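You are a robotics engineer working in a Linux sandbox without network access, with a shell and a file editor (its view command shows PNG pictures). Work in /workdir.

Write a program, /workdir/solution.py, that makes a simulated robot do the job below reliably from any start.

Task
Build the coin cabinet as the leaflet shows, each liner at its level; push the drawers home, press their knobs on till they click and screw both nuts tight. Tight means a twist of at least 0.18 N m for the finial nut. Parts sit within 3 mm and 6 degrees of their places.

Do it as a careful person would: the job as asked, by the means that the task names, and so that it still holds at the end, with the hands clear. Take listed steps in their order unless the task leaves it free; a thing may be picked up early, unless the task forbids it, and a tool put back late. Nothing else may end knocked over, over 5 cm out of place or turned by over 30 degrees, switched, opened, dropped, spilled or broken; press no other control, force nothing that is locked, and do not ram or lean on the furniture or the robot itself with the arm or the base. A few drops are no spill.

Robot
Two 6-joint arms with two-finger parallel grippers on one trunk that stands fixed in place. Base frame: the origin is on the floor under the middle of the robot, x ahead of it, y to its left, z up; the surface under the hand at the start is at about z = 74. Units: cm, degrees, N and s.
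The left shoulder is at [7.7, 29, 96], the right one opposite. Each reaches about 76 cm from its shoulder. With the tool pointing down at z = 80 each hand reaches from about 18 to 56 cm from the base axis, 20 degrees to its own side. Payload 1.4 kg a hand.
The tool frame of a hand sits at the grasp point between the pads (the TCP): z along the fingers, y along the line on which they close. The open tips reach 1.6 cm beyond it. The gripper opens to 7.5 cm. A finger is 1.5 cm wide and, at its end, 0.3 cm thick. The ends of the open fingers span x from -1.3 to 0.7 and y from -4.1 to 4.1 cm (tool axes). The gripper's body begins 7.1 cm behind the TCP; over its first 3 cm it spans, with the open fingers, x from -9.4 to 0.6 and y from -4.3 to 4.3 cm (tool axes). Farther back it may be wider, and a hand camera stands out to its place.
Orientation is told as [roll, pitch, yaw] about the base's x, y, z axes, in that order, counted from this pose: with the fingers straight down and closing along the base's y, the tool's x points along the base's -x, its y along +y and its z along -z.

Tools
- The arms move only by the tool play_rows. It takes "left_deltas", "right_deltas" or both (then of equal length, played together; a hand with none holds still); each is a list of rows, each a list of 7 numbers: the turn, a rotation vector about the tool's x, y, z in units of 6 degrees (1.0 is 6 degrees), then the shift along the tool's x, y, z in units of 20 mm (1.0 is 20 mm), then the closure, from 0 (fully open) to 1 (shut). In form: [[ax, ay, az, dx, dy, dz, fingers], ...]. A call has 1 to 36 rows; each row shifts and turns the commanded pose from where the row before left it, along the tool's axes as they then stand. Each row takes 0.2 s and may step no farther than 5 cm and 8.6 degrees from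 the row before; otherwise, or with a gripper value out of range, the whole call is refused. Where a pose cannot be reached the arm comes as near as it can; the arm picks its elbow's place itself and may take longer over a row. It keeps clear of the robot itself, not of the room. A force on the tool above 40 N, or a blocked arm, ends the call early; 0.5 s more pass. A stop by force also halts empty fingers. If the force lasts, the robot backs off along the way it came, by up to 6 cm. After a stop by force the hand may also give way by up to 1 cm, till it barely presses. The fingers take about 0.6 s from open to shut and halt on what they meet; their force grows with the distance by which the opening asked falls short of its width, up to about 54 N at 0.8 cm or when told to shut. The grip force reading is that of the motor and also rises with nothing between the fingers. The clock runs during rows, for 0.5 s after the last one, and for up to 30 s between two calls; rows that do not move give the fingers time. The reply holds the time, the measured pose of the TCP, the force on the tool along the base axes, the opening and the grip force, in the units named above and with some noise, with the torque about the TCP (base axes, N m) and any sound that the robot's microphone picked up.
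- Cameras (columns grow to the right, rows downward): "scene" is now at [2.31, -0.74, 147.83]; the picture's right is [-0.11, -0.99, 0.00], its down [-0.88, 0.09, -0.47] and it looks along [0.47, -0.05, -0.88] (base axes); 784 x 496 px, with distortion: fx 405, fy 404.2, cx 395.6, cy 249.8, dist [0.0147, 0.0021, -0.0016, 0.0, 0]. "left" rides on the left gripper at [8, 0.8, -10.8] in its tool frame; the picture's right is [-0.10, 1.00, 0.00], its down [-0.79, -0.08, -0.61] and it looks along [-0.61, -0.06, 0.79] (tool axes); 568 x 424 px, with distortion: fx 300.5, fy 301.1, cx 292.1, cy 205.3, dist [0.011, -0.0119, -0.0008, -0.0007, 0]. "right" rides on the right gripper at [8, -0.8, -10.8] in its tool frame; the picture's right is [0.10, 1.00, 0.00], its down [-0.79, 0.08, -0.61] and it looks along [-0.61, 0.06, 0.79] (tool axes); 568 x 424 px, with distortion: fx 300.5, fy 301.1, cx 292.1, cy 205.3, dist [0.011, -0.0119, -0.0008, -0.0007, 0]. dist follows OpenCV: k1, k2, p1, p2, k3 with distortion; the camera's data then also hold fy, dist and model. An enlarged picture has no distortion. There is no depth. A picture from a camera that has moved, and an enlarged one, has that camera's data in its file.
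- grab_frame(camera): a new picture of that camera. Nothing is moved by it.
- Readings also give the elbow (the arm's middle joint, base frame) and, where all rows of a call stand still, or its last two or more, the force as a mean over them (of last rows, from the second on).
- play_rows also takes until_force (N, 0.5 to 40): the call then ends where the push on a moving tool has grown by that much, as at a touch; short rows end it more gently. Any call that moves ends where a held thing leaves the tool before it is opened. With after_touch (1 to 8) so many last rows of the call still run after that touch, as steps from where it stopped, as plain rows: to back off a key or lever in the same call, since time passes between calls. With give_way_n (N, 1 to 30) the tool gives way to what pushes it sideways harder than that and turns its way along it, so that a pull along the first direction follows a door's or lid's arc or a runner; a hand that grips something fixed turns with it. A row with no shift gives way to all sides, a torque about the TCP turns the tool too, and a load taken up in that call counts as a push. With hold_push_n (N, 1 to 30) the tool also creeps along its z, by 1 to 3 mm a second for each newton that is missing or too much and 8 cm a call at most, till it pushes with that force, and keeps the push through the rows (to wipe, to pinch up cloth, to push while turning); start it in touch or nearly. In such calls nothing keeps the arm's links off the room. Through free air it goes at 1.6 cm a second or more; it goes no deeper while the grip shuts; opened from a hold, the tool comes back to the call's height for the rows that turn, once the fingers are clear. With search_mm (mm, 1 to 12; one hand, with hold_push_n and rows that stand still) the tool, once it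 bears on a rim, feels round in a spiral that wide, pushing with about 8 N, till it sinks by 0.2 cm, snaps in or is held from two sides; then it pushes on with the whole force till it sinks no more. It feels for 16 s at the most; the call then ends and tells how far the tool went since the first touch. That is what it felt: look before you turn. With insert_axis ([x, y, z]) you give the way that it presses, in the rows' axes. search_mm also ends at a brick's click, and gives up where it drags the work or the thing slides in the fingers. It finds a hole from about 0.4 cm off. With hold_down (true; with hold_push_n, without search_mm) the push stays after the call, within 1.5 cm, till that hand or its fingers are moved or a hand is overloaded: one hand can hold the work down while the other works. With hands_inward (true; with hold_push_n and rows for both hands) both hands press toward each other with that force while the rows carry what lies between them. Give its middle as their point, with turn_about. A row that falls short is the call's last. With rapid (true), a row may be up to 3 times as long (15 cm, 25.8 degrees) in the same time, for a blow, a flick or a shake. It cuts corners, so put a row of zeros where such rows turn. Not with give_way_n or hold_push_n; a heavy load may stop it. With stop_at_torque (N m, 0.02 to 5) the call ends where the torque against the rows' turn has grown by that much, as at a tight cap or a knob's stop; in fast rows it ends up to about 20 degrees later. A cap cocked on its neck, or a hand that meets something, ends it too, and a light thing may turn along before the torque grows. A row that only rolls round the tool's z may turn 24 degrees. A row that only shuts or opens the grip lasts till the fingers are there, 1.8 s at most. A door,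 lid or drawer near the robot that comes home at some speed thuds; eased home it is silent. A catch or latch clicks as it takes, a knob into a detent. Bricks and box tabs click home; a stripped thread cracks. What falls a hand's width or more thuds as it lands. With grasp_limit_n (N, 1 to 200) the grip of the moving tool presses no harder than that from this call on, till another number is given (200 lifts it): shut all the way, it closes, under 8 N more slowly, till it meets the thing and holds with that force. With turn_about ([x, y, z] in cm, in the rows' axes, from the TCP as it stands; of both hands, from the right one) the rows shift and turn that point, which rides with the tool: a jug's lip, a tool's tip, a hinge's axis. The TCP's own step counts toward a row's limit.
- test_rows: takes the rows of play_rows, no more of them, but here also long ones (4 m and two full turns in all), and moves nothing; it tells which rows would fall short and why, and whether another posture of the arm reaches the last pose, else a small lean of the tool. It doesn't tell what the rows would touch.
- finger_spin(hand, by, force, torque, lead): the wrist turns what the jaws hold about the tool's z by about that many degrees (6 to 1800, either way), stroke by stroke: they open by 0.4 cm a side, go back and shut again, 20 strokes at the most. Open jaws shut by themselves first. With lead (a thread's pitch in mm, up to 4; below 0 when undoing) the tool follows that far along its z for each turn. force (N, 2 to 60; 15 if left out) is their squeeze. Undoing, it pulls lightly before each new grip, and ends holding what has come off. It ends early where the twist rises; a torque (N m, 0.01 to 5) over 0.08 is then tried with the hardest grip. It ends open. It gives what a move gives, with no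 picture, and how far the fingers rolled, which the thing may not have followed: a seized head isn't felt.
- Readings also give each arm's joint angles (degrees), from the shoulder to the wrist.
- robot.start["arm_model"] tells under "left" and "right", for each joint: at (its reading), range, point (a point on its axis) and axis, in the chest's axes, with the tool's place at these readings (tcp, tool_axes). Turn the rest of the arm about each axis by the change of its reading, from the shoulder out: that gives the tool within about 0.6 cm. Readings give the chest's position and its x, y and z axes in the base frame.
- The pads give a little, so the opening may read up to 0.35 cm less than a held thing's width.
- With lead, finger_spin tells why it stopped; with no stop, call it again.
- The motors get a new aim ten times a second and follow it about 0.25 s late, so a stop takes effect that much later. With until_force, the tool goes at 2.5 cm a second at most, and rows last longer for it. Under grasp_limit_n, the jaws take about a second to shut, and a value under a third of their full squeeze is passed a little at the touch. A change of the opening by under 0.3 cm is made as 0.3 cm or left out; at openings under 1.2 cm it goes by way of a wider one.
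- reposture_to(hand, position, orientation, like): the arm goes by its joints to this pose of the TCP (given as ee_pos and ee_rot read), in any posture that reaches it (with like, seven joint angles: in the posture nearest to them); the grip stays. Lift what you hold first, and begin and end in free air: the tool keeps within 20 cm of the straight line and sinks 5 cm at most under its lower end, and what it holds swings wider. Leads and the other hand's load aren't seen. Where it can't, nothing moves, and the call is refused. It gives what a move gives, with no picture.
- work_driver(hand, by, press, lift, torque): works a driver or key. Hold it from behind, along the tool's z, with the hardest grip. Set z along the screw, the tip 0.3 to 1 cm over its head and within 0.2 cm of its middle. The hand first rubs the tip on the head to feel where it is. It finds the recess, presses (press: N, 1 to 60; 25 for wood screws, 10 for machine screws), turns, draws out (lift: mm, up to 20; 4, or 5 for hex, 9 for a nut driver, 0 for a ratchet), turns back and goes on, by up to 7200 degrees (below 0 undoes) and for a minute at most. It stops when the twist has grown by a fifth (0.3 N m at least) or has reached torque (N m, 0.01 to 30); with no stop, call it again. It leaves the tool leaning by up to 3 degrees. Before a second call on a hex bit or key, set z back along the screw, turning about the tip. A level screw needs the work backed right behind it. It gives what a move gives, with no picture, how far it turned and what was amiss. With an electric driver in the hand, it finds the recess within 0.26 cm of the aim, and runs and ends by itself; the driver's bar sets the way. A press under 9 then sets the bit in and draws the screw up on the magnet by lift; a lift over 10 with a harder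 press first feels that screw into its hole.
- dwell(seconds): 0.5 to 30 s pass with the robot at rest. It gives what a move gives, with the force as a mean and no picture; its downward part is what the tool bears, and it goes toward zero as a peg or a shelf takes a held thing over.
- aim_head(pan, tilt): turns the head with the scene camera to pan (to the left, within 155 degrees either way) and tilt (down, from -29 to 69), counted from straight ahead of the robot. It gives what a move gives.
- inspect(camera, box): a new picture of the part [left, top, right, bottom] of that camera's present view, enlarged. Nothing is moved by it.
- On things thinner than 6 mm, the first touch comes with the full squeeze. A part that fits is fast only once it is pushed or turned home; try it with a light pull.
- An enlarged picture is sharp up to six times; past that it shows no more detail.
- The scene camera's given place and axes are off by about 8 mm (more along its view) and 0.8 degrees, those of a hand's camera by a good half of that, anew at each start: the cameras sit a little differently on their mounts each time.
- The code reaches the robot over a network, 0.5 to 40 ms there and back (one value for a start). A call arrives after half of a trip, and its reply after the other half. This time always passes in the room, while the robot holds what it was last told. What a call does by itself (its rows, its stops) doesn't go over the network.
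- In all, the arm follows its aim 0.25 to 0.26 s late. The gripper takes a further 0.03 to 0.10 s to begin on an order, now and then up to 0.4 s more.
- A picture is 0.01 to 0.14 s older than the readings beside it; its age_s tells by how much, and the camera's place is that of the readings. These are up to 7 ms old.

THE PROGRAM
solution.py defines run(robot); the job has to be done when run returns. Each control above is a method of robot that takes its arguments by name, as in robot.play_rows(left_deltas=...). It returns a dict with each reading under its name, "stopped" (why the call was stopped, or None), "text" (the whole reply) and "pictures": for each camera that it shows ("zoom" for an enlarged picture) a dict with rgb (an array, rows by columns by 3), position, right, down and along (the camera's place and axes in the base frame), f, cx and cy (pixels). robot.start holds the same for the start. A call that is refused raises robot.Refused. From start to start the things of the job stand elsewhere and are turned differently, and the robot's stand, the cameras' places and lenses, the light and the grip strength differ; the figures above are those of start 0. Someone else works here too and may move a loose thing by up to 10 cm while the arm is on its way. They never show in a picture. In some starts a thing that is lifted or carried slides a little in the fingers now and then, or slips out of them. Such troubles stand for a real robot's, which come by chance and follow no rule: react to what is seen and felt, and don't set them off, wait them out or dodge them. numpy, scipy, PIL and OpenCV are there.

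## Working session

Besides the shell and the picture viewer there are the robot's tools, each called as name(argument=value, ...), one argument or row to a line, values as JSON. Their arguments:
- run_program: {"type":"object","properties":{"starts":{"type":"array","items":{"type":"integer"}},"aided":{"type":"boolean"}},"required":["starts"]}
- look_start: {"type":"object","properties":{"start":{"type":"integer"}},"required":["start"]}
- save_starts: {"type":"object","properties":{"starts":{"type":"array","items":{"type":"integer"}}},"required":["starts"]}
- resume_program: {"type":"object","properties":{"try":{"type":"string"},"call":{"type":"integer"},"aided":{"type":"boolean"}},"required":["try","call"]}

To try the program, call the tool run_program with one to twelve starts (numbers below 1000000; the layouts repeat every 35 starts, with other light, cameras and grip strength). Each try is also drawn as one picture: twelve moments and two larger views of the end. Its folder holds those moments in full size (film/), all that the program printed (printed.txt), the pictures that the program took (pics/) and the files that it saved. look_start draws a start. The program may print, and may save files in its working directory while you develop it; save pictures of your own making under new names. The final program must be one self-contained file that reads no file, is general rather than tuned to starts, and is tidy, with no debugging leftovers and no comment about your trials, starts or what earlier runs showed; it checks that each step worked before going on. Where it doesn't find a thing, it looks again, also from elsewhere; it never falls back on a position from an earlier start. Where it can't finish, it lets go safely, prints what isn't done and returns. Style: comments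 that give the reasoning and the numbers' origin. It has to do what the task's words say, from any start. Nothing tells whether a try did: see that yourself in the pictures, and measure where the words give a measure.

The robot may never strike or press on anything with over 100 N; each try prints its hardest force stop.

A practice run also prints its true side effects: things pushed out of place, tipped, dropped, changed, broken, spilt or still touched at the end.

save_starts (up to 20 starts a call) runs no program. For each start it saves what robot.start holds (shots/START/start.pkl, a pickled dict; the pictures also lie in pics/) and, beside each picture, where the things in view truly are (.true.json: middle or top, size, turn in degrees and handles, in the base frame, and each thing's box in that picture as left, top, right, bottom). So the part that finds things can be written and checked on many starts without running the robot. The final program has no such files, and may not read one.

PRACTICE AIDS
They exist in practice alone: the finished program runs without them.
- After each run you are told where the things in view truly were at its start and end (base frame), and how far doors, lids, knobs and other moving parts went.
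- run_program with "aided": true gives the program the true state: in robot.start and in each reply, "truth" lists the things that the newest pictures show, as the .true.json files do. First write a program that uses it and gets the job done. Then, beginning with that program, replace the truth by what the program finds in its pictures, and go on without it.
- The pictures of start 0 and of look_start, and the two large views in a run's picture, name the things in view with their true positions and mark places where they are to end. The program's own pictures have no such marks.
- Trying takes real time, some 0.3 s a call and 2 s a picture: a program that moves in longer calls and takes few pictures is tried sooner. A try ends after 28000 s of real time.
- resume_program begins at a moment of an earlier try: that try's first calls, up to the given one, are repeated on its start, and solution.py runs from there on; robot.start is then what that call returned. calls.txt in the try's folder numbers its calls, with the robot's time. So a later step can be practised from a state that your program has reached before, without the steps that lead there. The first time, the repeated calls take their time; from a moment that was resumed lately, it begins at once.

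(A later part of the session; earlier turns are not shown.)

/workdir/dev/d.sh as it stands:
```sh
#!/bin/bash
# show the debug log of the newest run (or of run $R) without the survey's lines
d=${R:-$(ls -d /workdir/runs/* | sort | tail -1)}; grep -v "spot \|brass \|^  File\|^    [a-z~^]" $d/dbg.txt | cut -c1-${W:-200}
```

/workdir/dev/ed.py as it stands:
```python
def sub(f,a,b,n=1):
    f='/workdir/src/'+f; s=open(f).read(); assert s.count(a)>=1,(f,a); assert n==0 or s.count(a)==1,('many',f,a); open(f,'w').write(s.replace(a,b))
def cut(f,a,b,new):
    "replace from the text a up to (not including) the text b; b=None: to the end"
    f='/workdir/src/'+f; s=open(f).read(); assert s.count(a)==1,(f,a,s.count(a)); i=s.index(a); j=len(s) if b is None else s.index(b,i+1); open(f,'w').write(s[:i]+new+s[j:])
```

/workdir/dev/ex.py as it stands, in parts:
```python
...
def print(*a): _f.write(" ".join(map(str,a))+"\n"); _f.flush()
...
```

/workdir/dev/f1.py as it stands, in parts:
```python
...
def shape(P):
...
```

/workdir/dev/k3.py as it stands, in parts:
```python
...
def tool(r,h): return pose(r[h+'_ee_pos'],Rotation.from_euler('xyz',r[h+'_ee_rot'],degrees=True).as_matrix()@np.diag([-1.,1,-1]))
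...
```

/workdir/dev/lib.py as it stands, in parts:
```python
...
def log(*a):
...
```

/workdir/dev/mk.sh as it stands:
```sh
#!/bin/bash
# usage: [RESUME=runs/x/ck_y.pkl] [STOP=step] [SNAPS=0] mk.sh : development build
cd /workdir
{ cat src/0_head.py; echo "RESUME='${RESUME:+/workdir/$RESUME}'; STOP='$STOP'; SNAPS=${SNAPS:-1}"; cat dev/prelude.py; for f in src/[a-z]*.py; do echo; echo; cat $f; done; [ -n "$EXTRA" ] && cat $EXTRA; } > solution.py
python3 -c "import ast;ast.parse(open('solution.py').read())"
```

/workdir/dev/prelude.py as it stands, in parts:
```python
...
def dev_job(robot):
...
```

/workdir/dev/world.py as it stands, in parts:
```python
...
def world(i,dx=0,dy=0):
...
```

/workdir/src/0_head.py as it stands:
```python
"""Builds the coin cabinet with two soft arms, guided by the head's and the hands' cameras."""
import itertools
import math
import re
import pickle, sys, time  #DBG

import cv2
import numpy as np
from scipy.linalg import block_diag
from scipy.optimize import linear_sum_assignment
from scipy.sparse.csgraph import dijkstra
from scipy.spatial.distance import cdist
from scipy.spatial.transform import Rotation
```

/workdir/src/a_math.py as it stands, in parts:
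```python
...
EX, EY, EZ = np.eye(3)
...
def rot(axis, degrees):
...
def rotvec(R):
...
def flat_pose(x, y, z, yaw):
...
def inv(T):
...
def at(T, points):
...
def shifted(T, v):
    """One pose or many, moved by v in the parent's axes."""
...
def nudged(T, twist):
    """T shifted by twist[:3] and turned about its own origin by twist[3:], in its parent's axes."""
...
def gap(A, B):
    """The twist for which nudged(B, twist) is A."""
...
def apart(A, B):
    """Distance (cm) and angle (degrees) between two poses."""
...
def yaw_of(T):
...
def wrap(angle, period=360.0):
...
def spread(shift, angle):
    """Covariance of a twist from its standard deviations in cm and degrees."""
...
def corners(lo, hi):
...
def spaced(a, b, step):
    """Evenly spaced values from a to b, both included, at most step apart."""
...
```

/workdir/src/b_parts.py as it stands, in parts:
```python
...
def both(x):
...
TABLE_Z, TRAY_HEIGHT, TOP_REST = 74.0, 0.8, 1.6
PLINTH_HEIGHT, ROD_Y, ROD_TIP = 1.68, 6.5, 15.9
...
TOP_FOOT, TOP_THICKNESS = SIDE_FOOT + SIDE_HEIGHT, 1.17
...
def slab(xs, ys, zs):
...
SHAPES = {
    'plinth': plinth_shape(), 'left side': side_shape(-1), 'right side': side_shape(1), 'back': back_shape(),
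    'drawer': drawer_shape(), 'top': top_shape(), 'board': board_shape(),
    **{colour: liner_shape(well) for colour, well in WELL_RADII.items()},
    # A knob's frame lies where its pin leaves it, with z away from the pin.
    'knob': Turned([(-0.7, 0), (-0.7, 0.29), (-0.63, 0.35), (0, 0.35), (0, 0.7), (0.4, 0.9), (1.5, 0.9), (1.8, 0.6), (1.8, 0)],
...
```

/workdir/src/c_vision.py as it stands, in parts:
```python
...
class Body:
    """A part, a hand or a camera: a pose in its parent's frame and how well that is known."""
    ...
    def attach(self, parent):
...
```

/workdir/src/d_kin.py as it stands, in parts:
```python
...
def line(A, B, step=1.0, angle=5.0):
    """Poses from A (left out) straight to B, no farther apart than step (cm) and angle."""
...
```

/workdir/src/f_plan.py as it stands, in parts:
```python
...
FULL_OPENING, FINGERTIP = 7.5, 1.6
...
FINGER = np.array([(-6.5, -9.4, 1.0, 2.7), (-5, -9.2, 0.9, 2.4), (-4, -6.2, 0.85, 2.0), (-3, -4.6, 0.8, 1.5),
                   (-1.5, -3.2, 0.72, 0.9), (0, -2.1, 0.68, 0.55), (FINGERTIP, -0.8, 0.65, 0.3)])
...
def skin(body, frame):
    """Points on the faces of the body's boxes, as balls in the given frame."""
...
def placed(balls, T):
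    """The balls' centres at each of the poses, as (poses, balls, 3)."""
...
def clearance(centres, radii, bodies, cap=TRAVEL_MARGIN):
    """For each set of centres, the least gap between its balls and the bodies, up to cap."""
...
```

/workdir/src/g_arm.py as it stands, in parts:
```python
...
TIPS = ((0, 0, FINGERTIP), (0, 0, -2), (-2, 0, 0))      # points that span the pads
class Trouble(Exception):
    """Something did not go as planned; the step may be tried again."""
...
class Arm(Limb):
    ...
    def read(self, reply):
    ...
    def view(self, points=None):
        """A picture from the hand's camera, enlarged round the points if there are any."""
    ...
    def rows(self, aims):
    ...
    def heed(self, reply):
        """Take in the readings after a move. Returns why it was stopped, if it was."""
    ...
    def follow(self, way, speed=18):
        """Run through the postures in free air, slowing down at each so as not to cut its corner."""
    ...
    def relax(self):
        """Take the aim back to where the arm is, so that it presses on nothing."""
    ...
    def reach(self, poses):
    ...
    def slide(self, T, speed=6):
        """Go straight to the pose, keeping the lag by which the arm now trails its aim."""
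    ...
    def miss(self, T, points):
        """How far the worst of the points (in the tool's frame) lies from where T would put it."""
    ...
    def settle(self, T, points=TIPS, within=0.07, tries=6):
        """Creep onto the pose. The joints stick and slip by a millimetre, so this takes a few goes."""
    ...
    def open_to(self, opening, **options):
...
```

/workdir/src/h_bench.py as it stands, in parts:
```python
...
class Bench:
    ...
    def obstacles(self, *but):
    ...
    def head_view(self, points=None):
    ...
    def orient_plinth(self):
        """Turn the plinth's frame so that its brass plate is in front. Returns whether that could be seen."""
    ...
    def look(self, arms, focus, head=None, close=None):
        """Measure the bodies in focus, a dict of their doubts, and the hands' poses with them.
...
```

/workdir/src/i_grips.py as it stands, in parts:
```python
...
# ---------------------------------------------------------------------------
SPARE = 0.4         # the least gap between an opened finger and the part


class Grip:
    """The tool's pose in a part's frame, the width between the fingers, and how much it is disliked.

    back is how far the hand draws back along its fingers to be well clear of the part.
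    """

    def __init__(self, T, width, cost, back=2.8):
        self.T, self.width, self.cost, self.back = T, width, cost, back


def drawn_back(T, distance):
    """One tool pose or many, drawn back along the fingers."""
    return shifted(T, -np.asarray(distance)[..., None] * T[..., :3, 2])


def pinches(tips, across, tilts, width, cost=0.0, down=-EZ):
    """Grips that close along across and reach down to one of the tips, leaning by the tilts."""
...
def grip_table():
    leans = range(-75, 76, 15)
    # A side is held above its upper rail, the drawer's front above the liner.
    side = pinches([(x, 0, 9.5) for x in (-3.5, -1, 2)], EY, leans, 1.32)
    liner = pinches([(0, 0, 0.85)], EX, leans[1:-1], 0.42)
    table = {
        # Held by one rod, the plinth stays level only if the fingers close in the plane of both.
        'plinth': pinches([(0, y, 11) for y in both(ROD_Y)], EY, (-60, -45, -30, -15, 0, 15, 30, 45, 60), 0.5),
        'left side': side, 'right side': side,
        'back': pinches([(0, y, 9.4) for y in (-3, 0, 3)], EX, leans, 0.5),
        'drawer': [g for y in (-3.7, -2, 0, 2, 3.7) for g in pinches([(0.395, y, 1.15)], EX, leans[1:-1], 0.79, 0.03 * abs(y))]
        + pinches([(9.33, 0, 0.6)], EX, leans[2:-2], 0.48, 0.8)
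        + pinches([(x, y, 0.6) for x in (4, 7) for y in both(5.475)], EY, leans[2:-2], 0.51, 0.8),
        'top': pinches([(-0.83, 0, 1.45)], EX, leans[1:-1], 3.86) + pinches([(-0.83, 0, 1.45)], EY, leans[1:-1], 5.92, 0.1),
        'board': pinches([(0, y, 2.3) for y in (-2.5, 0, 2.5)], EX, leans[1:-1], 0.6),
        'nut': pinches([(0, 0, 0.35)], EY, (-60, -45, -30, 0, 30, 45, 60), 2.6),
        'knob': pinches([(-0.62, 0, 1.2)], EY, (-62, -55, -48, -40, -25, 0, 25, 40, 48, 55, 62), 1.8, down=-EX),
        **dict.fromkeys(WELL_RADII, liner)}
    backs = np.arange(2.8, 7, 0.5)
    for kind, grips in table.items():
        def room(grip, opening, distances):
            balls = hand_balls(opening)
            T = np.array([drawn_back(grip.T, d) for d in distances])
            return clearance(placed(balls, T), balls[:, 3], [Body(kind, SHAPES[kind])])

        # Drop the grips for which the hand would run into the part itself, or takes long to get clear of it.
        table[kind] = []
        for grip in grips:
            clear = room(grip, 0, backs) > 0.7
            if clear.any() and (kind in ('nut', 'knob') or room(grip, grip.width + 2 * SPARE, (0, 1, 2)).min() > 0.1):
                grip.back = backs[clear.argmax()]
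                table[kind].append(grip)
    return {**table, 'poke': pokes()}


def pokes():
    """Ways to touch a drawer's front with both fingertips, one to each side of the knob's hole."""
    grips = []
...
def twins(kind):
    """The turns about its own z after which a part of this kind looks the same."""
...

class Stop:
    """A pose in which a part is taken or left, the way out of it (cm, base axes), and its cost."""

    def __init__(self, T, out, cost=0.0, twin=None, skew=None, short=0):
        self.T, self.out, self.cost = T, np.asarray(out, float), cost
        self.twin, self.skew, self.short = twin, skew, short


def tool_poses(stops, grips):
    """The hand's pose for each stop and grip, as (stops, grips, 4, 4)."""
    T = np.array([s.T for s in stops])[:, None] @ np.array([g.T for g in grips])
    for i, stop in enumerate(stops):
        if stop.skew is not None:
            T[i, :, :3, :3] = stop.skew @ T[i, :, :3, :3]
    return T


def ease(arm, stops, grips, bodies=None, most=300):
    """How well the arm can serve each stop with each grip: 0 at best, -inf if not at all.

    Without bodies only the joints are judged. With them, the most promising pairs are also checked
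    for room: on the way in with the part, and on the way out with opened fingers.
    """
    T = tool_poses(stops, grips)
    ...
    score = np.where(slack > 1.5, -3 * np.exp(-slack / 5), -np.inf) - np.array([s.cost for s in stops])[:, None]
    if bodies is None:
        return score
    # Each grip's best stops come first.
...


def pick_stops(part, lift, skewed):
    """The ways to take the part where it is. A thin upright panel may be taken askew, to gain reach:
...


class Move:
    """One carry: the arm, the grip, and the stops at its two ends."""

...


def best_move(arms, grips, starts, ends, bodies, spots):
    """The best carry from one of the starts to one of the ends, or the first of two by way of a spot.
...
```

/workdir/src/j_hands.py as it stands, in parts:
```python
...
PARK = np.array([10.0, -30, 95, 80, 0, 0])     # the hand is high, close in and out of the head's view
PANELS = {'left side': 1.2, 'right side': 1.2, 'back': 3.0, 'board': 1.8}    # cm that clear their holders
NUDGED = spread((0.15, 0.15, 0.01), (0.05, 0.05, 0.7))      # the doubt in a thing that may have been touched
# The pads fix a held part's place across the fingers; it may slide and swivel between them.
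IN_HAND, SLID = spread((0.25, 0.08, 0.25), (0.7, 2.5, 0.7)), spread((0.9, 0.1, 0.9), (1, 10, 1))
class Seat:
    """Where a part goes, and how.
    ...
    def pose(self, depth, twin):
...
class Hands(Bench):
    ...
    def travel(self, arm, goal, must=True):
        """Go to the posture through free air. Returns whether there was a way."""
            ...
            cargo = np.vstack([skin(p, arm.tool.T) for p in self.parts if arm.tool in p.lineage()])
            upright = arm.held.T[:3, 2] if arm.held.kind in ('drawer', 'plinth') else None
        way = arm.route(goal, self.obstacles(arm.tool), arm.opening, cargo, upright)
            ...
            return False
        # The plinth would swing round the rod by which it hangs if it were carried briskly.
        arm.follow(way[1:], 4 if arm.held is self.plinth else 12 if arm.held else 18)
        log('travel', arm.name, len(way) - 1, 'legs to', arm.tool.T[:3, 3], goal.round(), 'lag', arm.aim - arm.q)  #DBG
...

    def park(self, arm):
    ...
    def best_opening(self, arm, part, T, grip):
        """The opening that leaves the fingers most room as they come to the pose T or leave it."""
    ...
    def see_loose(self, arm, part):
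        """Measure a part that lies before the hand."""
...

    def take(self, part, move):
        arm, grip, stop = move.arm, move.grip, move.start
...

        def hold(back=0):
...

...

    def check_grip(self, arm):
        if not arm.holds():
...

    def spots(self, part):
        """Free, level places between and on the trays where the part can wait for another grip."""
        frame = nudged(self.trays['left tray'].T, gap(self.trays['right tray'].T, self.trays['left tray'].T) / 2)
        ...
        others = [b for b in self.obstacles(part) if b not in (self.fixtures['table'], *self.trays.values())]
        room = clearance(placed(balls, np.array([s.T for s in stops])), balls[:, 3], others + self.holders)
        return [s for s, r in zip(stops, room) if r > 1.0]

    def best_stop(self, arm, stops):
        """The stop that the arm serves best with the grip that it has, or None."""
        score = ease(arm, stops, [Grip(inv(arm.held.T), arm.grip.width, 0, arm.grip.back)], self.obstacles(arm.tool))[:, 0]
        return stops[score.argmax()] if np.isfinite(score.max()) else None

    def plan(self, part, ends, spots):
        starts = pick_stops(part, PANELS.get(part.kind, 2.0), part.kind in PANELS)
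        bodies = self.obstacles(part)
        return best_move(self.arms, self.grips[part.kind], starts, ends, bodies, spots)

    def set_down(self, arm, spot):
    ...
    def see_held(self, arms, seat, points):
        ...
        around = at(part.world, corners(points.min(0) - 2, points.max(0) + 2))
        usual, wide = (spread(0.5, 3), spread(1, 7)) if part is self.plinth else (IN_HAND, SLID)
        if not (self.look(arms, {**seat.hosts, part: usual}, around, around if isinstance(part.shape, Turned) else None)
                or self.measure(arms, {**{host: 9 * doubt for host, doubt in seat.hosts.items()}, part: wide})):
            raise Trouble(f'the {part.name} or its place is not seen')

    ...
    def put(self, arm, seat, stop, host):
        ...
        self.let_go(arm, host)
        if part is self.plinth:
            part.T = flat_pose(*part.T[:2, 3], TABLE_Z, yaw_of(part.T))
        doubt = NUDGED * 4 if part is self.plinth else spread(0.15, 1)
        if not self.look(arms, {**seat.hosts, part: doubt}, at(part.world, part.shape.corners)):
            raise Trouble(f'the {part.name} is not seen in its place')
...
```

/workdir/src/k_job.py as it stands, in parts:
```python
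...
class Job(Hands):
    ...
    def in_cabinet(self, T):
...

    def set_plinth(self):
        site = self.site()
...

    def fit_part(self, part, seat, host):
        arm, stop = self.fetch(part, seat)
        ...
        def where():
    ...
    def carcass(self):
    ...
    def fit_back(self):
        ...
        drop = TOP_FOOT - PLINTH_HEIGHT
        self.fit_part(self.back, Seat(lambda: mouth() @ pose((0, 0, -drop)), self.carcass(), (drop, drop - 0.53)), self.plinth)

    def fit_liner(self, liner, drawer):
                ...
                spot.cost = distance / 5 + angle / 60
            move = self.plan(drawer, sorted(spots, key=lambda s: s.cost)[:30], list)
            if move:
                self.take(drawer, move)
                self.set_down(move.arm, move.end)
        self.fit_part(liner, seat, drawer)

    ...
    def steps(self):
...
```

```bash
cd /workdir && python3 - <<'E'
exec(open('dev/ed.py').read())
cut('j_hands.py','    def take(self','    def check_grip(','''    def close_on(self, arm, part, grip, hold, force=200):
        """Bring the fingers round the part, by sight, and shut them. hold() is the hand's pose for that."""
        def short(distance):
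            return drawn_back(hold(), distance)

        opening = self.best_opening(arm, part, hold(), grip)
        arm.open_to(opening)
        self.travel(arm, arm.reach(short(grip.back)))
        for _ in range(3):
            if not self.see_loose(arm, part):
                raise Trouble(f'the {part.name} is not where it was')
            far = arm.miss(short(grip.back), TIPS) > 0.8
            arm.settle(short(grip.back), within=0.2, tries=2)
            if not far:
                break
        arm.slide(short(0.4))
        arm.settle(hold(), within=0.1, tries=4)
        log(' at grip, miss', gap(arm.tool.T, hold()) * (1, 1, 1, 57, 57, 57), 'opening %.2f' % opening)  #DBG
        arm.open_to(0, grasp_limit_n=force)
        log(' closed', arm.opening, gap(arm.tool.T, hold()) * (1, 1, 1, 57, 57, 57))  #DBG
        if not max(grip.width - 0.4, grip.width / 3) < arm.opening < grip.width + (0.25 if force == 200 else 1.0):
            arm.open_to(opening)
            arm.slide(short(grip.back))
            raise Trouble(f'the fingers missed the {part.name}')

    def take(self, part, move):
        arm, grip, stop = move.arm, move.grip, move.start
        part.T = part.T @ stop.twin
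        log('TAKE', part.name, arm.name, 'score %.1f' % move.score, 'tcp', grip.T[:3, 3], 'z', grip.T[:3, 2], 'x', grip.T[:3, 0], 'skew', stop.skew is not None and np.degrees(rotvec(stop.skew)), 'to', move.end.T[:3, 3], round(yaw_of(move.end.T)))  #DBG
        self.park(arm.other)
        self.close_on(arm, part, grip, lambda: tool_poses([Stop(part.world, stop.out, skew=stop.skew)], [grip])[0, 0],
                      10 if stop.skew is not None else 200)
        part.attach(arm.tool)
        arm.held, arm.grip = part, grip
        # The pads have squared the part up; only its place along them and its swivel stay as they were.
        off = part.T @ grip.T
        part.T = pose(off[:3, 3] * (1, 0, 1), rot(EY, math.degrees(rotvec(off)[1]))) @ inv(grip.T)
        arm.slide(shifted(arm.tool.T, stop.out + 0.3 * EZ), 4)
        if stop.skew is not None:
            arm.open_to(0, grasp_limit_n=200)
        self.check_grip(arm)

    def carry_plinth(self, goal):
        """Lift the plinth by both rods, since it would swing round one, and set it down at the goal.

        The hands keep their bearing, each on its own side; the rods roll between the pads.
        """
        plinth, lift = self.plinth, 3.5 * EZ
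        midway = nudged(plinth.T, gap(goal, plinth.T) / 2)
        holds = []
        for arm in self.arms:
            rod = (0, arm.side * math.copysign(ROD_Y, midway[1, 1]), 12.5)
            grips = [Grip(pose(R=rot(EZ, -arm.side * heading) @ rot(EY, 90 + dip) @ rot(EZ, 180)), 0.5, 0, 3.3)
                     for heading in range(10, 81, 10) for dip in (15, 30, 45)]
            score = ease(arm, [Stop(pose(at(T, rod)), lift) for T in (plinth.T, midway, goal)], grips, self.obstacles(plinth)).sum(0)
            if not np.isfinite(score.max()):
                raise Trouble(f'the {arm.name} hand cannot reach its rod')
            grip = grips[score.argmax()]
            log('ROD', arm.name, score.max(), grip.T[:3, 2], grip.T[:3, 0])  #DBG
            holds.append(lambda T, rod=rod, grip=grip: pose(at(T, rod)) @ grip.T)
            self.close_on(arm, plinth, grip, lambda: holds[-1](plinth.T))
        way = [plinth.T, shifted(plinth.T, lift), shifted(goal, lift), shifted(goal, -0.5 * EZ)]
        way = [T for A, B in zip(way, way[1:]) for T in line(A, B, 0.9)]
        for i in range(0, len(way), 36):
            stopped = self.left.heed(self.robot.play_rows(**{
                arm.name + '_deltas': arm.rows(arm.reach([hold(T) for T in way[i:i + 36]])) for arm, hold in zip(self.arms, holds)}))
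            if stopped:
                break
        log(' carried', *[gap(a.tool.T, h(goal)) * (1, 1, 1, 57, 57, 57) for a, h in zip(self.arms, holds)], [a.opening for a in self.arms])  #DBG
        # Where the hands have got to tells where the plinth is, also if they were stopped on the way.
        left, right = (arm.tool.T[:3, 3] for arm in self.arms)
        along = (left - right) * np.sign(midway[1, 1])
        plinth.T = flat_pose(*(left + right)[:2] / 2, TABLE_Z, math.degrees(math.atan2(-along[0], along[1])))
        for arm in self.arms:
            if stopped:
                arm.aim = arm.q
                arm.slide(shifted(arm.tool.T, (TABLE_Z + 12.5 - arm.tool.T[2, 3]) * EZ), 3)
            arm.relax()
        for arm in self.arms:
            arm.open_to(3)
            arm.slide(drawn_back(arm.tool.T, 4))
        if not self.look(self.arms, {plinth: 9 * NUDGED}, at(plinth.T, plinth.shape.corners)):
            raise Trouble('the plinth is not seen where it was set down')

''')
sub('j_hands.py',"arm.held.kind in ('drawer', 'plinth') else None","arm.held.kind == 'drawer' else None")
sub('j_hands.py','''        # The plinth would swing round the rod by which it hangs if it were carried briskly.
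        arm.follow(way[1:], 4 if arm.held is self.plinth else 12 if arm.held else 18)''','''        arm.follow(way[1:], 12 if arm.held else 18)''')
sub('j_hands.py','''        usual, wide = (spread(0.5, 3), spread(1, 7)) if part is self.plinth else (IN_HAND, SLID)
''','')
sub('j_hands.py','part: usual}','part: IN_HAND}')
sub('j_hands.py','part: wide})','part: SLID})')
sub('j_hands.py','''        if part is self.plinth:
            part.T = flat_pose(*part.T[:2, 3], TABLE_Z, yaw_of(part.T))
        doubt = NUDGED * 4 if part is self.plinth else spread(0.15, 1)
        if not self.look(arms, {**seat.hosts, part: doubt}''','''        if not self.look(arms, {**seat.hosts, part: spread(0.15, 1)}''')
sub('i_grips.py','''        # Held by one rod, the plinth stays level only if the fingers close in the plane of both.
        'plinth': pinches([(0, y, 11) for y in both(ROD_Y)], EY, (-60, -45, -30, -15, 0, 15, 30, 45, 60), 0.5),
''','')
sub('j_hands.py','''        return [s for s, r in zip(stops, room) if r > 1.0]''','''        return [s for s, r in zip(stops, room) if r > 1.0]

    def set_aside(self, part, spots):
        move = self.plan(part, spots, list) if spots else None
        if move is None:
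            raise Trouble(f'there is no place to set the {part.name} aside')
        self.take(part, move)
        self.set_down(move.arm, move.end)''')
sub('j_hands.py','''clearance(placed(balls, np.array([s.T for s in stops])), balls[:, 3], others + self.holders)''','''clearance(placed(balls, np.array([s.T for s in stops])), balls[:, 3], others + self.holders + list(barred))''')
sub('j_hands.py','''    def spots(self, part):
        """Free, level places between and on the trays where the part can wait for another grip."""''','''    def spots(self, part, barred=()):
        """Free, level places between and on the trays where the part can wait, clear of the barred bodies."""''')
cut('k_job.py','    def set_plinth(self','    def fit_part(','''    def clear(self, zone, but=()):
        """Set the loose parts aside that lie in the zone."""
        for part in self.parts:
            if part.found and part.parent is None and part is not self.plinth and part not in but:
                balls = skin(part, np.eye(4))
                if clearance(balls[None, :, :3], balls[:, 3], [zone])[0] < 0:
                    log('CLEAR', part.name)  #DBG
                    spots = self.spots(part, [Body('site', slab((-18, 8), both(9.5), (0, 15)), self.site())])
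                    self.set_aside(part, spots)

    def set_plinth(self):
        site = self.site()
        self.clear(Body('site', slab(both(7.3), both(9.2), (0, 15)), site))
        for _ in range(5):
            for arm in self.arms:
                self.park(arm)
            seen = self.orient_plinth()
            distance, angle = apart(self.plinth.T, site)[0], wrap(yaw_of(self.plinth.T) - yaw_of(site))
            log('plinth', seen, distance, angle)  #DBG
            if seen and distance < 1.5 and abs(angle) < 5:
                return
            if not seen and abs(angle) > 90:
                self.plinth.T = self.plinth.T @ flat_pose(0, 0, 0, 180)
            # More than a quarter turn would cross the hands, so a larger one is made in two goes.
            self.carry_plinth(site @ flat_pose(0, 0, 0, angle / 2 if seen and abs(angle) > 105 else 0))
        raise Trouble('the plinth does not face the front')

''')
sub('k_job.py','''            move = self.plan(drawer, sorted(spots, key=lambda s: s.cost)[:30], list)
            if move:
                self.take(drawer, move)
                self.set_down(move.arm, move.end)
''','''            self.set_aside(drawer, sorted(spots, key=lambda s: s.cost)[:30])
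''')
E
python3 - <<'E'
import numpy as np
exec(open('/workdir/dev/lib.py').read())
print(rot(EZ,0) @ rot(EY, 90 + 30), rot(EY,120)@rot(EZ,180))
E
```

```text
[[-0.5   0.    0.87]
 [ 0.    1.    0.  ]
 [-0.87  0.   -0.5 ]] [[ 0.5   0.    0.87]
 [ 0.   -1.    0.  ]
 [ 0.87  0.   -0.5 ]]
```

```bash
cd /workdir && python3 - <<'E'
exec(open('dev/ed.py').read())
sub('j_hands.py','rot(EY, 90 + dip) @ rot(EZ, 180)), 0.5','rot(EY, 90 + dip)), 0.5')
E
RESUME=runs/021_start1/ck_plinth.pkl STOP='back' dev/mk.sh
```

```text
(no output)
```

resume_program(
  try="runs/021_start1",
  call=27,
)

```text
start 1: the program ran to its end; ended at 226 s after 164 calls; force stops 0; side effects: none; picture: runs/022_start1/film.png
truly, at the start (base frame, cm): cabinet plinth middle [58.1, -1.8, 82.0], turned -89.0 degrees; cabinet side middle [58.2, 36.0, 80.8], turned 180.0 degrees; cabinet side middle [58.2, 18.0, 80.8], turned -180.0 degrees; cabinet back middle [63.7, 27.0, 80.5], turned -90.0 degrees; coin drawer middle [37.3, 34.5, 75.9], turned -90.0 degrees; dime liner middle [46.2, -22.1, 75.7], turned 94.0 degrees; coin drawer middle [37.3, 19.5, 75.9], turned -90.0 degrees; cent liner middle [36.3, -19.7, 75.7], turned -90.0 degrees; coin drawer middle [49.7, 34.5, 75.9], turned -90.0 degrees; nickel liner middle [46.6, -34.8, 75.7], turned 93.0 degrees; coin drawer middle [49.7, 19.5, 75.9], turned -90.0 degrees; quarter liner middle [35.0, -34.3, 75.7], turned -107.0 degrees; cabinet top middle [59.3, -22.3, 76.8], turned -90.0 degrees; name board middle [63.7, -39.0, 76.8], turned -90.0 degrees; drawer knob middle [34.5, -42.7, 76.1], turned -90.0 degrees; drawer knob middle [39.7, -42.7, 76.1], turned -90.0 degrees
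truly, at the end (base frame, cm): cabinet plinth middle [41.3, -1.9, 82.0], turned -86.0 degrees; cabinet side middle [40.9, 4.3, 81.4], turned -86.0 degrees; cabinet side middle [41.8, -8.1, 81.4], turned 94.0 degrees; cabinet back middle [63.7, 27.0, 80.5], turned -90.0 degrees; coin drawer middle [37.3, 34.5, 75.9], turned -90.0 degrees; dime liner middle [46.2, -22.1, 75.7], turned 94.0 degrees; coin drawer middle [37.3, 19.5, 75.9], turned -90.0 degrees; cent liner middle [36.3, -19.7, 75.7], turned -90.0 degrees; nickel liner middle [46.6, -34.8, 75.7], turned 93.0 degrees; coin drawer middle [49.7, 19.5, 75.9], turned -90.0 degrees; quarter liner middle [35.0, -34.3, 75.7], turned -107.0 degrees; cabinet top middle [59.3, -22.3, 76.8], turned -90.0 degrees; name board middle [63.7, -39.0, 76.8], turned -90.0 degrees; drawer knob middle [34.5, -42.7, 76.1], turned -90.0 degrees; drawer knob middle [39.7, -42.7, 76.1], turned -90.0 degrees; drawer knob middle [51.3, -47.5, 75.2], turned -95.0 degrees
```

```bash
cd /workdir && W=230 dev/d.sh | grep -v "   step\|^travel" | tail -62
```

```text
 at grip, miss [-0.01 -0.04 -0.07 -0.   -0.08  0.  ] opening 2.30
 closed 0.52 [ 0.06  0.01 -0.08 -0.11 -0.1   0.02]
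ROD right -0.03374849038376633 [ 0.66  0.24 -0.71] [-0.66 -0.24 -0.71]
 look #2 c42 True right [-0.19  0.02 -0.31 -0.52  0.28  0.54] 
      plinth [ 0.01  0.01 -0.05  0.17  0.04  0.29] 0.96/458 0.93/703 | 93 98 94 85 100 100
 at grip, miss [-0.07 -0.02 -0.07  0.07  0.05 -0.08] opening 2.30
 closed 0.52 [-0.01  0.03 -0.1  -0.    0.03 -0.25]
 carried [-0.36 -0.18  0.16 -2.1   2.17  0.18] [-0.32 -0.17  0.14  0.    0.48 -0.78] [0.55, 0.55]
 look #3 c56 True left [-0.13 -0.12 -0.01  0.19 -0.1   0.15] right [ 0.18 -0.13 -0.22 -0.53 -0.37 -0.18] 
      plinth [-0.58 -0.22  0.01  0.15 -0.11  3.01] 0.89/322 0.94/437 0.95/655 | 87 100 74 70 88 76 92
plinth True 1.0015526904814105 3.2367808128844615
=== CHECKPOINT left side call 59 real 44 t 78.8
TAKE left side left score -2.6 tcp [ 1.82  0.   11.25] z [ 0.5   0.   -0.87] x [-0.87  0.   -0.5 ] skew [ 0.08 -9.9   9.9 ] to [41.64  5.11 75.4 ] 4
 look #4 c63 True left [ 0.04 -0.08  0.13 -0.16 -0.11 -0.14] 
      left side [0.04 0.08 0.01 0.06 0.29 0.26] 0.86/474 0.97/957 | 97 92 93 83 84 97 84
 at grip, miss [-0.01  0.06  0.01 -0.21 -0.14 -0.21] opening 3.12
 closed 1.85 [-0.72  0.05 -0.32 -0.05  1.65 -0.25]
      REPLY play_rows stopped in row 4 (left hand): the held thing left the tool; the commanded pose is now the measured one {'stopped in row 4 (left hand)': 'the held thing left the tool; the commanded pose is now the measured on
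PUT left side left [41.64  5.11 75.4 ] 0
 watch right from [ -8.02 -16.01  -4.78] sine 1.00 [np.float64(0.46), np.float64(0.94)]
 look #5 c78 True left [-0.22 -0.12 -0.05 -0.02  0.   -0.04] right [ 0.09 -0.05  0.03 -0.23 -0.03 -0.35] 
      plinth [-0.03 -0.02  0.    0.04 -0.02  0.46] 0.00/0 0.88/92 0.98/146 
      left side [-0.05 -0.02  0.45  0.33 -0.72  0.02] 0.91/118 0.81/637 1.00/29 | 84 93 99 100 85 92 96
  line up: miss 0.32 [-0.14  0.01 -0.22 -0.29 -0.29 -1.17]
   wiggle 0.60: 0.08 [-0.13 -0.07  0.    0.01 -0.2   0.04] lag [-0.1 -0.   0.   0.7 -0.2 -0.1] F [ 4.1 -2.7  4.5]
   wiggle 0.60: 0.11 [-0.1  -0.07  0.    0.09 -0.4   0.28] lag [-0.2 -0.   0.1  1.2 -0.  -1.2] F [ 5.9 -1.8  1.7]
   wiggle 0.60: 0.13 [-0.14 -0.03  0.   -0.13 -0.69 -0.64] lag [-0.1 -0.1  0.2  0.8 -0.8  0.8] F [ 4.6 -3.   1.3]
 look #6 c117 True left [-0.1  -0.11  0.07 -0.07  0.08 -0.17] right [ 0.    0.05  0.01 -0.01 -0.02  0.14] 
      plinth [-0.06 -0.03 -0.    0.02 -0.01  0.07] 0.95/239 0.97/38 0.92/242 
      left side [-0.03 -0.01 -0.1   0.08  0.05 -0.06] 0.92/97 0.84/283 0.00/0 | 97 97 78 99 97 97 94
  fed in: off 0.19
 look #7 c123 True left [ 0.02  0.1  -0.13  0.09  0.21  0.15] right [ 0.01  0.01  0.1   0.12 -0.31 -0.07] 
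      plinth [-0.06 -0.03  0.   -0.01 -0.02 -0.21] 0.97/231 0.98/48 1.00/87 
      left side [ 0.06  0.04  0.03  0.02 -0.15  0.1 ] 0.81/176 0.84/302 0.00/0 | 96 70 97 100 0 96 93
 placed left side off 0.30 [ 0.05  0.08  0.25 -0.14 -0.3  -0.1 ]
=== CHECKPOINT right side call 123 real 103 t 152.2
TAKE right side right score -1.6 tcp [-4.86  0.   10.61] z [ 0.97  0.   -0.26] x [-0.26  0.   -0.97] skew False to [42.41 -7.94 75.37] 4
 look #8 c128 True right [ 0.06  0.02 -0.29 -0.43  0.41 -0.53] 
      right side [-0.07 -0.03  0.07  0.14  0.36  1.1 ] 0.92/155 0.96/984 | 83 93 87 0 57 89 100
 at grip, miss [ 0.19  0.05  0.37  0.17 -0.41 -0.15] opening 3.12
 closed 1.33 [ 0.09  0.1   0.28  0.47 -0.49  0.16]
PUT right side right [42.38 -8.   75.31] 0
 watch left from [ 1.13 18.04  4.53] sine 0.96 [np.float64(0.68), np.float64(0.82)]
 look #9 c143 True right [ 0.    0.06 -0.07 -0.21  0.02  0.06] left [ 0.    0.14 -0.04  0.33 -0.04  0.3 ] 
      plinth [ 0.01 -0.07  0.    0.01 -0.02  0.15] 0.00/0 0.88/147 0.99/82 
      right side [-0.11  0.02 -0.02  0.27 -0.02  0.39] 0.98/130 0.89/630 0.42/11 | 78 88 86 85 90 78 79
  line up: miss 0.40 [-0.39  0.03  0.03 -0.67  0.3   0.06]
 look #10 c149 True right [-0.1   0.09 -0.   -0.36  0.03  0.13] left [-0.01 -0.07 -0.06 -0.01  0.02 -0.02] 
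      plinth [ 0.03  0.1   0.   -0.   -0.02 -0.07] 0.00/0 0.95/156 0.95/91 
      right side [ 0.02 -0.    0.02  0.03 -0.08 -0.03] 0.96/128 0.84/606 0.84/32 | 79 89 87 87 85 78 81
  line up: miss 0.23 [-0.1  -0.19 -0.07 -0.43  0.08 -0.04]
   wiggle 0.60: 0.35 [-0.33 -0.04 -0.    0.03 -0.15  0.27] lag [-0.  -0.4 -0.1  2.2  0.2  0.3] F [ 4.5  0.4 -0.1]
   wiggle 0.60: 0.25 [-0.47 -0.19  0.   -0.23 -0.24  0.6 ] lag [-0.4 -0.9  0.3  1.9  1.5 -0.1] F [ 6.1  1.4 -4.6]
 look #11 c185 True right [-0.02  0.29  0.25  0.33  0.02  0.27] left [-0.01 -0.03  0.13  0.16  0.06 -0.07] 
      plinth [-0.15 -0.04 -0.02 -0.07 -0.06  0.8 ] 1.00/18 0.63/34 0.91/254 
      right side [ 0.16  0.01 -0.19 -0.89  1.57 -0.86] 0.78/101 0.95/470 0.85/348 | 71 99 96 98 95 71 0
  fed in: off 0.34
 look #12 c191 True right [ 0.   -0.07 -0.05  0.06 -0.1   0.03] left [ 0.02  0.05  0.01  0.16  0.   -0.04] 
      plinth [-0.08 -0.02  0.   -0.2  -0.03  0.37] 1.00/16 0.42/26 0.86/63 
      right side [-0.08  0.1  -0.19  0.76  0.53  0.07] 0.94/148 0.94/504 0.69/429 | 67 94 93 98 96 64 0
 placed right side off 0.23 [-0.06 -0.04  0.15 -0.42  0.38 -0.73]
=== CHECKPOINT back call 191 real 164 t 225.8
```

```bash
cd /workdir && cat > dev/e6.py <<'E'
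def run(robot):
    job, _ = dev_job(robot)
    arm, part = job.left, job.back
    T = part.world
    grips = pinches([(0, y, OVER) for y in (-3, 0, 3)], EX, range(-60, 61, 15), 0.5)
    stops = [Stop(T @ S, 3 * EZ, 0.4 + abs(a) / 8, S, rot(T[:3, 1], a)) for S in twins('back') for a in (-20, -17, -14, -11, -8, 8, 11, 14, 17, 20)]
    sc = ease(arm, stops, grips, job.obstacles(part)) - [g.cost for g in grips]
    i, j = np.unravel_index(sc.argmax(), sc.shape); stop, grip = stops[i], grips[j]
    log(sc.max(), np.degrees(rotvec(stop.skew)), grip.T[:3, 2], grip.T[:3, 3])
    part.T = part.T @ stop.twin
    job.park(arm.other)
    job.close_on(arm, part, grip, lambda: tool_poses([Stop(part.world, stop.out, skew=stop.skew)], [grip])[0, 0], FORCE)
    log('calls', _R.calls)
    T0 = arm.tool.T
    part.attach(arm.tool); arm.held, arm.grip = part, grip
    tray = job.trays['left tray']
    def pic(n):
        v = job.head_view(at(tray.T, corners((8, -9, 0), (20, 9, 16)))); w = arm.view()
        cv2.imwrite(f'x{n}.jpg', np.hstack([v.rgb[:424, :, ::-1], w.rgb[..., ::-1]]))
    pic(0)
    try:
        for k in range(8):
            arm.slide(shifted(T0, (0, 0, 0.5 * (k + 1))), 4)
            log(k, 'opening', arm.opening, gap(arm.tool.T, T0) * (1, 1, 1, 57, 57, 57), arm.force)
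    except Trouble as e: log(e, arm.opening)
    arm.open_to(0, grasp_limit_n=200); log(arm.opening)
    pic(1)
    arm.slide(shifted(arm.tool.T, (-5, 0, 6)), 6)
    v = job.head_view(at(tray.T, corners((13, -7, 0), (17, 0, 3)))); cv2.imwrite('x2.jpg', v.rgb[..., ::-1])
E
(cat dev/e6.py; echo "OVER, FORCE = 10.0, 25") > /tmp/x.py; EXTRA=/tmp/x.py RESUME=runs/022_start1/ck_back.pkl dev/mk.sh
```

```text
(no output)
```

resume_program(
  try="runs/022_start1",
  call=191,
)

```text
start 1: the program ran to its end; ended at 256 s after 27 calls; force stops 0; side effects: cc back is still touched; picture: runs/023_start1/film.png
truly, at the start (base frame, cm): cabinet plinth middle [58.1, -1.8, 82.0], turned -89.0 degrees; cabinet side middle [58.2, 36.0, 80.8], turned 180.0 degrees; cabinet side middle [58.2, 18.0, 80.8], turned -180.0 degrees; cabinet back middle [63.7, 27.0, 80.5], turned -90.0 degrees; coin drawer middle [37.3, 34.5, 75.9], turned -90.0 degrees; dime liner middle [46.2, -22.1, 75.7], turned 94.0 degrees; coin drawer middle [37.3, 19.5, 75.9], turned -90.0 degrees; cent liner middle [36.3, -19.7, 75.7], turned -90.0 degrees; coin drawer middle [49.7, 34.5, 75.9], turned -90.0 degrees; nickel liner middle [46.6, -34.8, 75.7], turned 93.0 degrees; coin drawer middle [49.7, 19.5, 75.9], turned -90.0 degrees; quarter liner middle [35.0, -34.3, 75.7], turned -107.0 degrees; cabinet top middle [59.3, -22.3, 76.8], turned -90.0 degrees; name board middle [63.7, -39.0, 76.8], turned -90.0 degrees; drawer knob middle [34.5, -42.7, 76.1], turned -90.0 degrees; drawer knob middle [39.7, -42.7, 76.1], turned -90.0 degrees
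truly, at the end (base frame, cm): cabinet plinth middle [41.3, -1.9, 82.0], turned -86.0 degrees; cabinet side middle [40.9, 4.3, 81.4], turned -86.0 degrees; cabinet side middle [41.8, -8.1, 81.4], turned 94.0 degrees; cabinet back middle [62.4, 26.9, 92.1], turned -91.0 degrees; coin drawer middle [39.2, 34.5, 75.9], turned -90.0 degrees; dime liner middle [46.2, -22.1, 75.7], turned 94.0 degrees; coin drawer middle [39.1, 19.5, 75.9], turned -90.0 degrees; cent liner middle [36.3, -19.7, 75.7], turned -90.0 degrees; coin drawer middle [50.9, 34.5, 75.9], turned -90.0 degrees; nickel liner middle [46.6, -34.8, 75.7], turned 93.0 degrees; coin drawer middle [50.9, 19.5, 75.9], turned -90.0 degrees; quarter liner middle [35.0, -34.3, 75.7], turned -107.0 degrees; cabinet top middle [59.3, -22.3, 76.8], turned -90.0 degrees; name board middle [63.7, -39.0, 76.8], turned -90.0 degrees; drawer knob middle [34.5, -42.7, 76.1], turned -90.0 degrees; drawer knob middle [39.7, -42.7, 76.1], turned -90.0 degrees
```

```bash
cd /workdir && W=200 dev/d.sh | grep -v "   step\|^travel" | tail -22; d=$(ls -d runs/*|tail -1); python3 -c "
import cv2,numpy as np
I=[cv2.imread('$d/x%d.jpg'%i) for i in range(3)]
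w=I[0].shape[1]; cv2.imwrite('v/a.jpg',cv2.resize(np.vstack([np.pad(i,((0,0),(0,w-i.shape[1]),(0,0))) for i in I]),None,fx=.7,fy=.7,interpolation=cv2.INTER_AREA))"
```

```text
-4.364720806872184 [  0.15 -20.     0.09] [ 0.   -0.26 -0.97] [ 0.    0.07 11.64]
 look #1 c196 True left [ 0.03  0.14  0.15  0.04 -0.09  0.16] 
      back [ 0.01 -0.07 -0.02  0.37 -0.38  0.22] 0.95/146 0.99/221 | 85 81 100 99 92 85 91
 at grip, miss [ 0.04  0.01  0.07  0.14 -0.01  0.24] opening 2.30
 closed 0.85 [-0.72  0.05 -0.35 -0.2   2.24  1.12]
calls 203
0 opening 0.81 [-0.07 -0.03  0.14  0.1   0.37  0.08] [ 8.5 -0.3 -2. ]
1 opening 0.7 [-0.34  0.08  0.76 -0.09  1.04  0.26] [-8.8  0.3 -3.6]
2 opening 0.67 [-0.46 -0.07  1.23  0.01  1.14  0.03] [ 6.9 -0.2 -2.5]
3 opening 0.67 [-0.59 -0.    1.74  0.01  1.42  0.14] [11.3 -0.7 -2.9]
4 opening 0.63 [-0.61  0.01  2.3   0.01  1.43  0.14] [-6.   0.3 -5.8]
5 opening 0.63 [ 0.1   0.03  3.04 -0.12 -0.19  0.24] [ 8.4 -0.2 -2.2]
6 opening 0.63 [ 0.14  0.    3.6  -0.22 -0.36 -0.01] [-5.6  0.5 -4.5]
7 opening 0.63 [ 0.39 -0.03  4.   -0.14 -1.12 -0.06] [-4.4 -0.2 -5.6]
0.55
```

View /workdir/v/a.jpg

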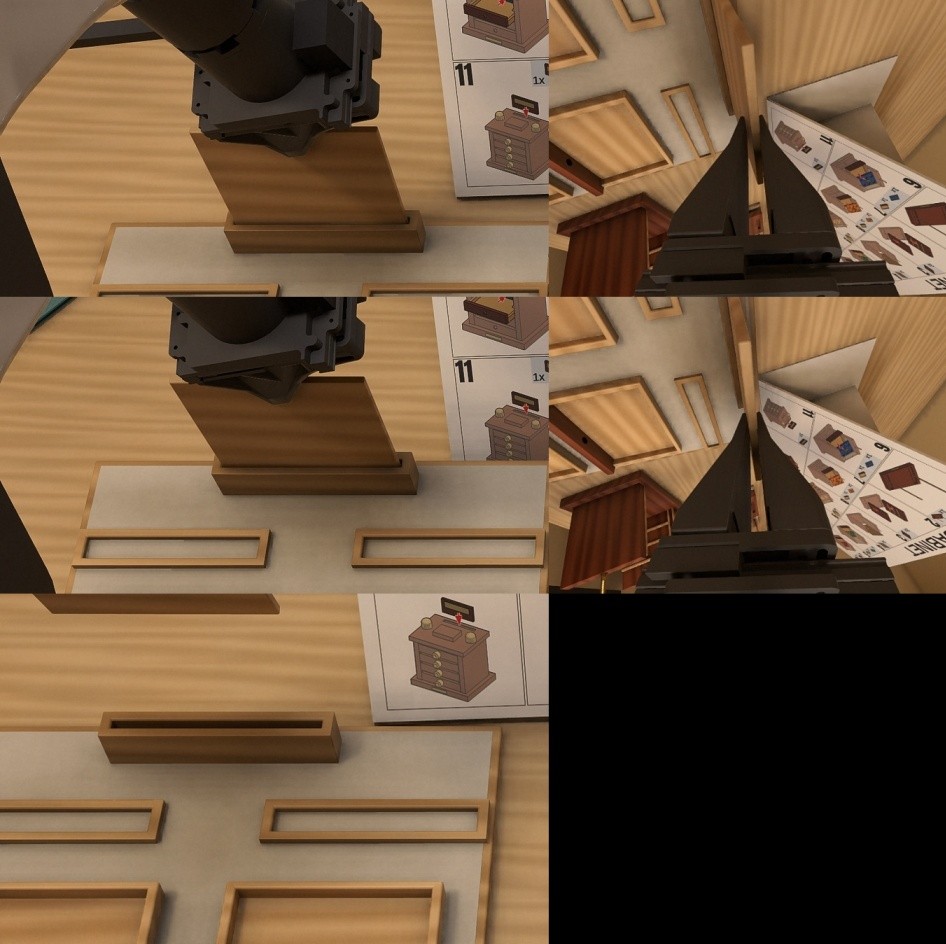

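```bash
cd /workdir && python3 - <<'E'
exec(open('dev/ed.py').read())
cut('i_grips.py','class Grip:','def drawn_back','''class Grip:
    """The tool's pose in a part's frame, the width between the fingers, and how much it is disliked.

    back is how far the hand draws back along its fingers to be well clear of the part;
    lever is the level length over which the fingers lie on a panel.
    """

    def __init__(self, T, width, cost, back=2.8):
        self.T, self.width, self.cost, self.back, self.lever = T, width, cost, back, 0.0


''')
sub('i_grips.py',"side = pinches([(x, 0, 9.5) for x in (-3.5, -1, 2)], EY, leans, 1.32)","side = pinches([(x, 0, 9.5) for x in (-3.5, -1, 2)], EY, leans, 1.32) + pinches([(-4.3, 0, 9.5)], EY, leans, 1.32, 0.5)")
sub('i_grips.py',"pinches([(0, y, 9.4) for y in (-3, 0, 3)], EX, leans, 0.5),","pinches([(0, y, 9.4) for y in (-3, 0, 3)], EX, leans, 0.5)\n        + pinches([(0, y, 9.9) for y in both(4.6)], EX, leans, 0.5, 0.3),")
sub('i_grips.py',"pinches([(0, y, 2.3) for y in (-2.5, 0, 2.5)], EX, leans[1:-1], 0.6),","pinches([(0, y, 2.3) for y in (-2.5, 0, 2.5)], EX, leans, 0.6)\n        + pinches([(0, y, 2.3) for y in both(3.4)], EX, leans, 0.6, 0.3),")
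sub('i_grips.py',"""                table[kind].append(grip)
""","""                table[kind].append(grip)
                if kind in PANELS:
                    face = at(grip.T, PAD_FACE)
                    lo, hi = SHAPES[kind].lo[0], SHAPES[kind].hi[0]
                    grip.lever = np.ptp(face[np.all((face > lo) & (face < hi), 1), :2], axis=0).max()
""")
sub('i_grips.py',"""SPARE = 0.4         # the least gap between an opened finger and the part
""","""SPARE = 0.4         # the least gap between an opened finger and the part
PANELS = {'left side': 1.2, 'right side': 1.2, 'back': 3.0, 'board': 1.8}    # cm that clear their holders
PAD_FACE = np.array([(x, 0, z) for z in spaced(-5, FINGERTIP, 0.15)
                     for x in spaced(*(np.interp(z, FINGER[:, 0], FINGER[:, k]) for k in (1, 2)), 0.15)])
""")
sub('j_hands.py',"""PANELS = {'left side': 1.2, 'right side': 1.2, 'back': 3.0, 'board': 1.8}    # cm that clear their holders
""","")
cut('i_grips.py','class Stop:','def ease(','''class Stop:
    """A pose in which a part is taken or left, the way out of it (cm, base axes), and its cost.

    skew is by how many degrees the hand is turned about the vertical against the part;
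    short is how far from home the part is left.
    """

    def __init__(self, T, out, cost=0.0, twin=None, skew=0, short=0):
        self.T, self.out, self.cost = T, np.asarray(out, float), cost
        self.twin, self.skew, self.short = twin, skew, short


def tool_poses(stops, grips):
    """The hand's pose for each stop and grip, as (stops, grips, 4, 4)."""
    T = np.array([s.T for s in stops])[:, None] @ np.array([g.T for g in grips])
    T[..., :3, :3] = np.array([rot(EZ, s.skew) for s in stops])[:, None] @ T[..., :3, :3]
    return T


''')
sub('i_grips.py',"""    if bodies is None:
        return score""","""    score -= np.outer([abs(s.skew) for s in stops], [g.lever ** 2 for g in grips]) / 25
    if bodies is None:
        return score""")
cut('i_grips.py','def pick_stops(','class Move','''def pick_stops(part):
    """The ways to take the part where it is. An upright panel may be taken askew, to gain reach: held
    lightly and by a short lever, it turns square to the pads as it leaves its holder."""
    skews = range(-21, 22, 3) if part.kind in PANELS else [0]
    return [Stop(part.world @ S, PANELS.get(part.kind, 2.0) * EZ, 0.2 * bool(skew), S, skew)
            for S in twins(part.kind) for skew in skews]


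''')
sub('j_hands.py',"""        starts = pick_stops(part, PANELS.get(part.kind, 2.0), part.kind in PANELS)
        bodies = self.obstacles(part)
        return best_move(self.arms, self.grips[part.kind], starts, ends, bodies, spots)""","""        return best_move(self.arms, self.grips[part.kind], pick_stops(part), ends, self.obstacles(part), spots)""")
sub('j_hands.py',"'skew', stop.skew is not None and np.degrees(rotvec(stop.skew)),","'skew', stop.skew, 'lever %.1f' % grip.lever,")
sub('j_hands.py',"10 if stop.skew is not None else 200","SKEW_GRIP if stop.skew else 200")
sub('j_hands.py',"if stop.skew is not None:","if stop.skew:")
sub('j_hands.py',"NUDGED = spread(","SKEW_GRIP = 18      # N; by a lever of 1.5 cm this does not yet turn the loose tray\nNUDGED = spread(")
sub('k_job.py',"""        self.fit_part(self.back, Seat(lambda: mouth() @ pose((0, 0, -drop)), self.carcass(), (drop, drop - 0.53)), self.plinth)""",
"""        # Held by a corner it has to be let go early, and slides the rest of the way down its slots.
        self.fit_part(self.back, Seat(lambda: mouth() @ pose((0, 0, -drop)), self.carcass(), (drop, drop - 0.53),
                                      shorts=(0, 1, 1.6, 2.2)), self.plinth)""")
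E
cat > dev/b1.py <<'E'
exec(open('/workdir/dev/world.py').read())
for i,dx in ((0,0),(1,0),(1,1.5),(5,0),(5,4),(4,5),(2,0),(10,5)):
    B=world(i,dx); B.grips=grip_table(); B.plinth.T=B.site(); out=[]
    def go(p,seat,host):
        t=time.time(); m=B.plan(p,seat.stops(p.kind),list)
        out.append(f'{p.name[:6]} '+(f'{m.arm.name[0]} {m.score:.1f} sk {m.start.skew} lv {m.grip.lever:.1f} sh {m.end.short} ln {math.degrees(math.acos(-m.grip.T[2,2])):.0f}' if m else 'NONE'))
        p.parent=B.plinth; p.T=inv(B.plinth.T)@seat.where()
    B.fit_part=go; x=B.back.T[:2,3].round(1)
    for n,s in B.steps()[2:5]: s()
    B.top.parent=B.plinth; B.top.T=pose((0,0,TOP_FOOT))
    go(B.board,Seat(B.in_cabinet(pose((4.78,0,TOP_FOOT+0.5))),{},(0.7,)),None)
    print(i,x,' | '.join(out))
E
time python3 dev/b1.py
```

```text
0 [57.8 26.8] left s l -3.2 sk 0 lv 3.0 sh 0 ln 15 | right  r -0.7 sk 0 lv 2.8 sh 0 ln 60 | back l -4.5 sk 21 lv 1.9 sh 2.2 ln 60 | board r -5.7 sk -21 lv 2.0 sh 0 ln 30
1 [63.7 27.3] left s l -12.1 sk 21 lv 3.5 sh 0 ln 45 | right  r -2.3 sk -6 lv 1.6 sh 0 ln 75 | back l -11.0 sk 18 lv 3.5 sh 1.6 ln 60 | board NONE
1 [65.2 27.3] left s NONE | right  r -2.8 sk -12 lv 1.6 sh 0 ln 75 | back l -12.7 sk 21 lv 3.5 sh 1.6 ln 60 | board NONE
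5 [60.3 22.3] left s l -2.9 sk 0 lv 3.0 sh 0 ln 30 | right  r -0.5 sk 0 lv 2.8 sh 0 ln 60 | back l -3.4 sk 18 lv 1.5 sh 2.2 ln 75 | board NONE
5 [64.3 22.3] left s l -5.7 sk 21 lv 2.0 sh 0 ln 60 | right  r -0.9 sk 0 lv 2.4 sh 0 ln 75 | back l -4.2 sk 21 lv 1.5 sh 2.2 ln 75 | board NONE
4 [63.7 42.2] left s NONE | right  l -3.6 sk -21 lv 1.6 sh 0 ln 75 | back l -6.4 sk -21 lv 2.1 sh 2.2 ln 45 | board r -4.2 sk -21 lv 1.8 sh 0 ln 60
2 [49.9 42.2] left s l -3.6 sk 3 lv 3.0 sh 0 ln 15 | right  l -0.2 sk 0 lv 3.0 sh 0 ln 30 | back l -0.3 sk 0 lv 3.1 sh 0 ln 45 | board r -1.4 sk 0 lv 2.1 sh 0 ln 45
10 [64.9 37.6] left s NONE | right  l -10.9 sk -18 lv 3.5 sh 0 ln 45 | back l -4.3 sk -21 lv 1.5 sh 2.2 ln 75 | board r -13.1 sk -21 lv 3.6 sh 0 ln 60
real	0m12.036s
user	0m13.599s
sys	0m0.472s
```

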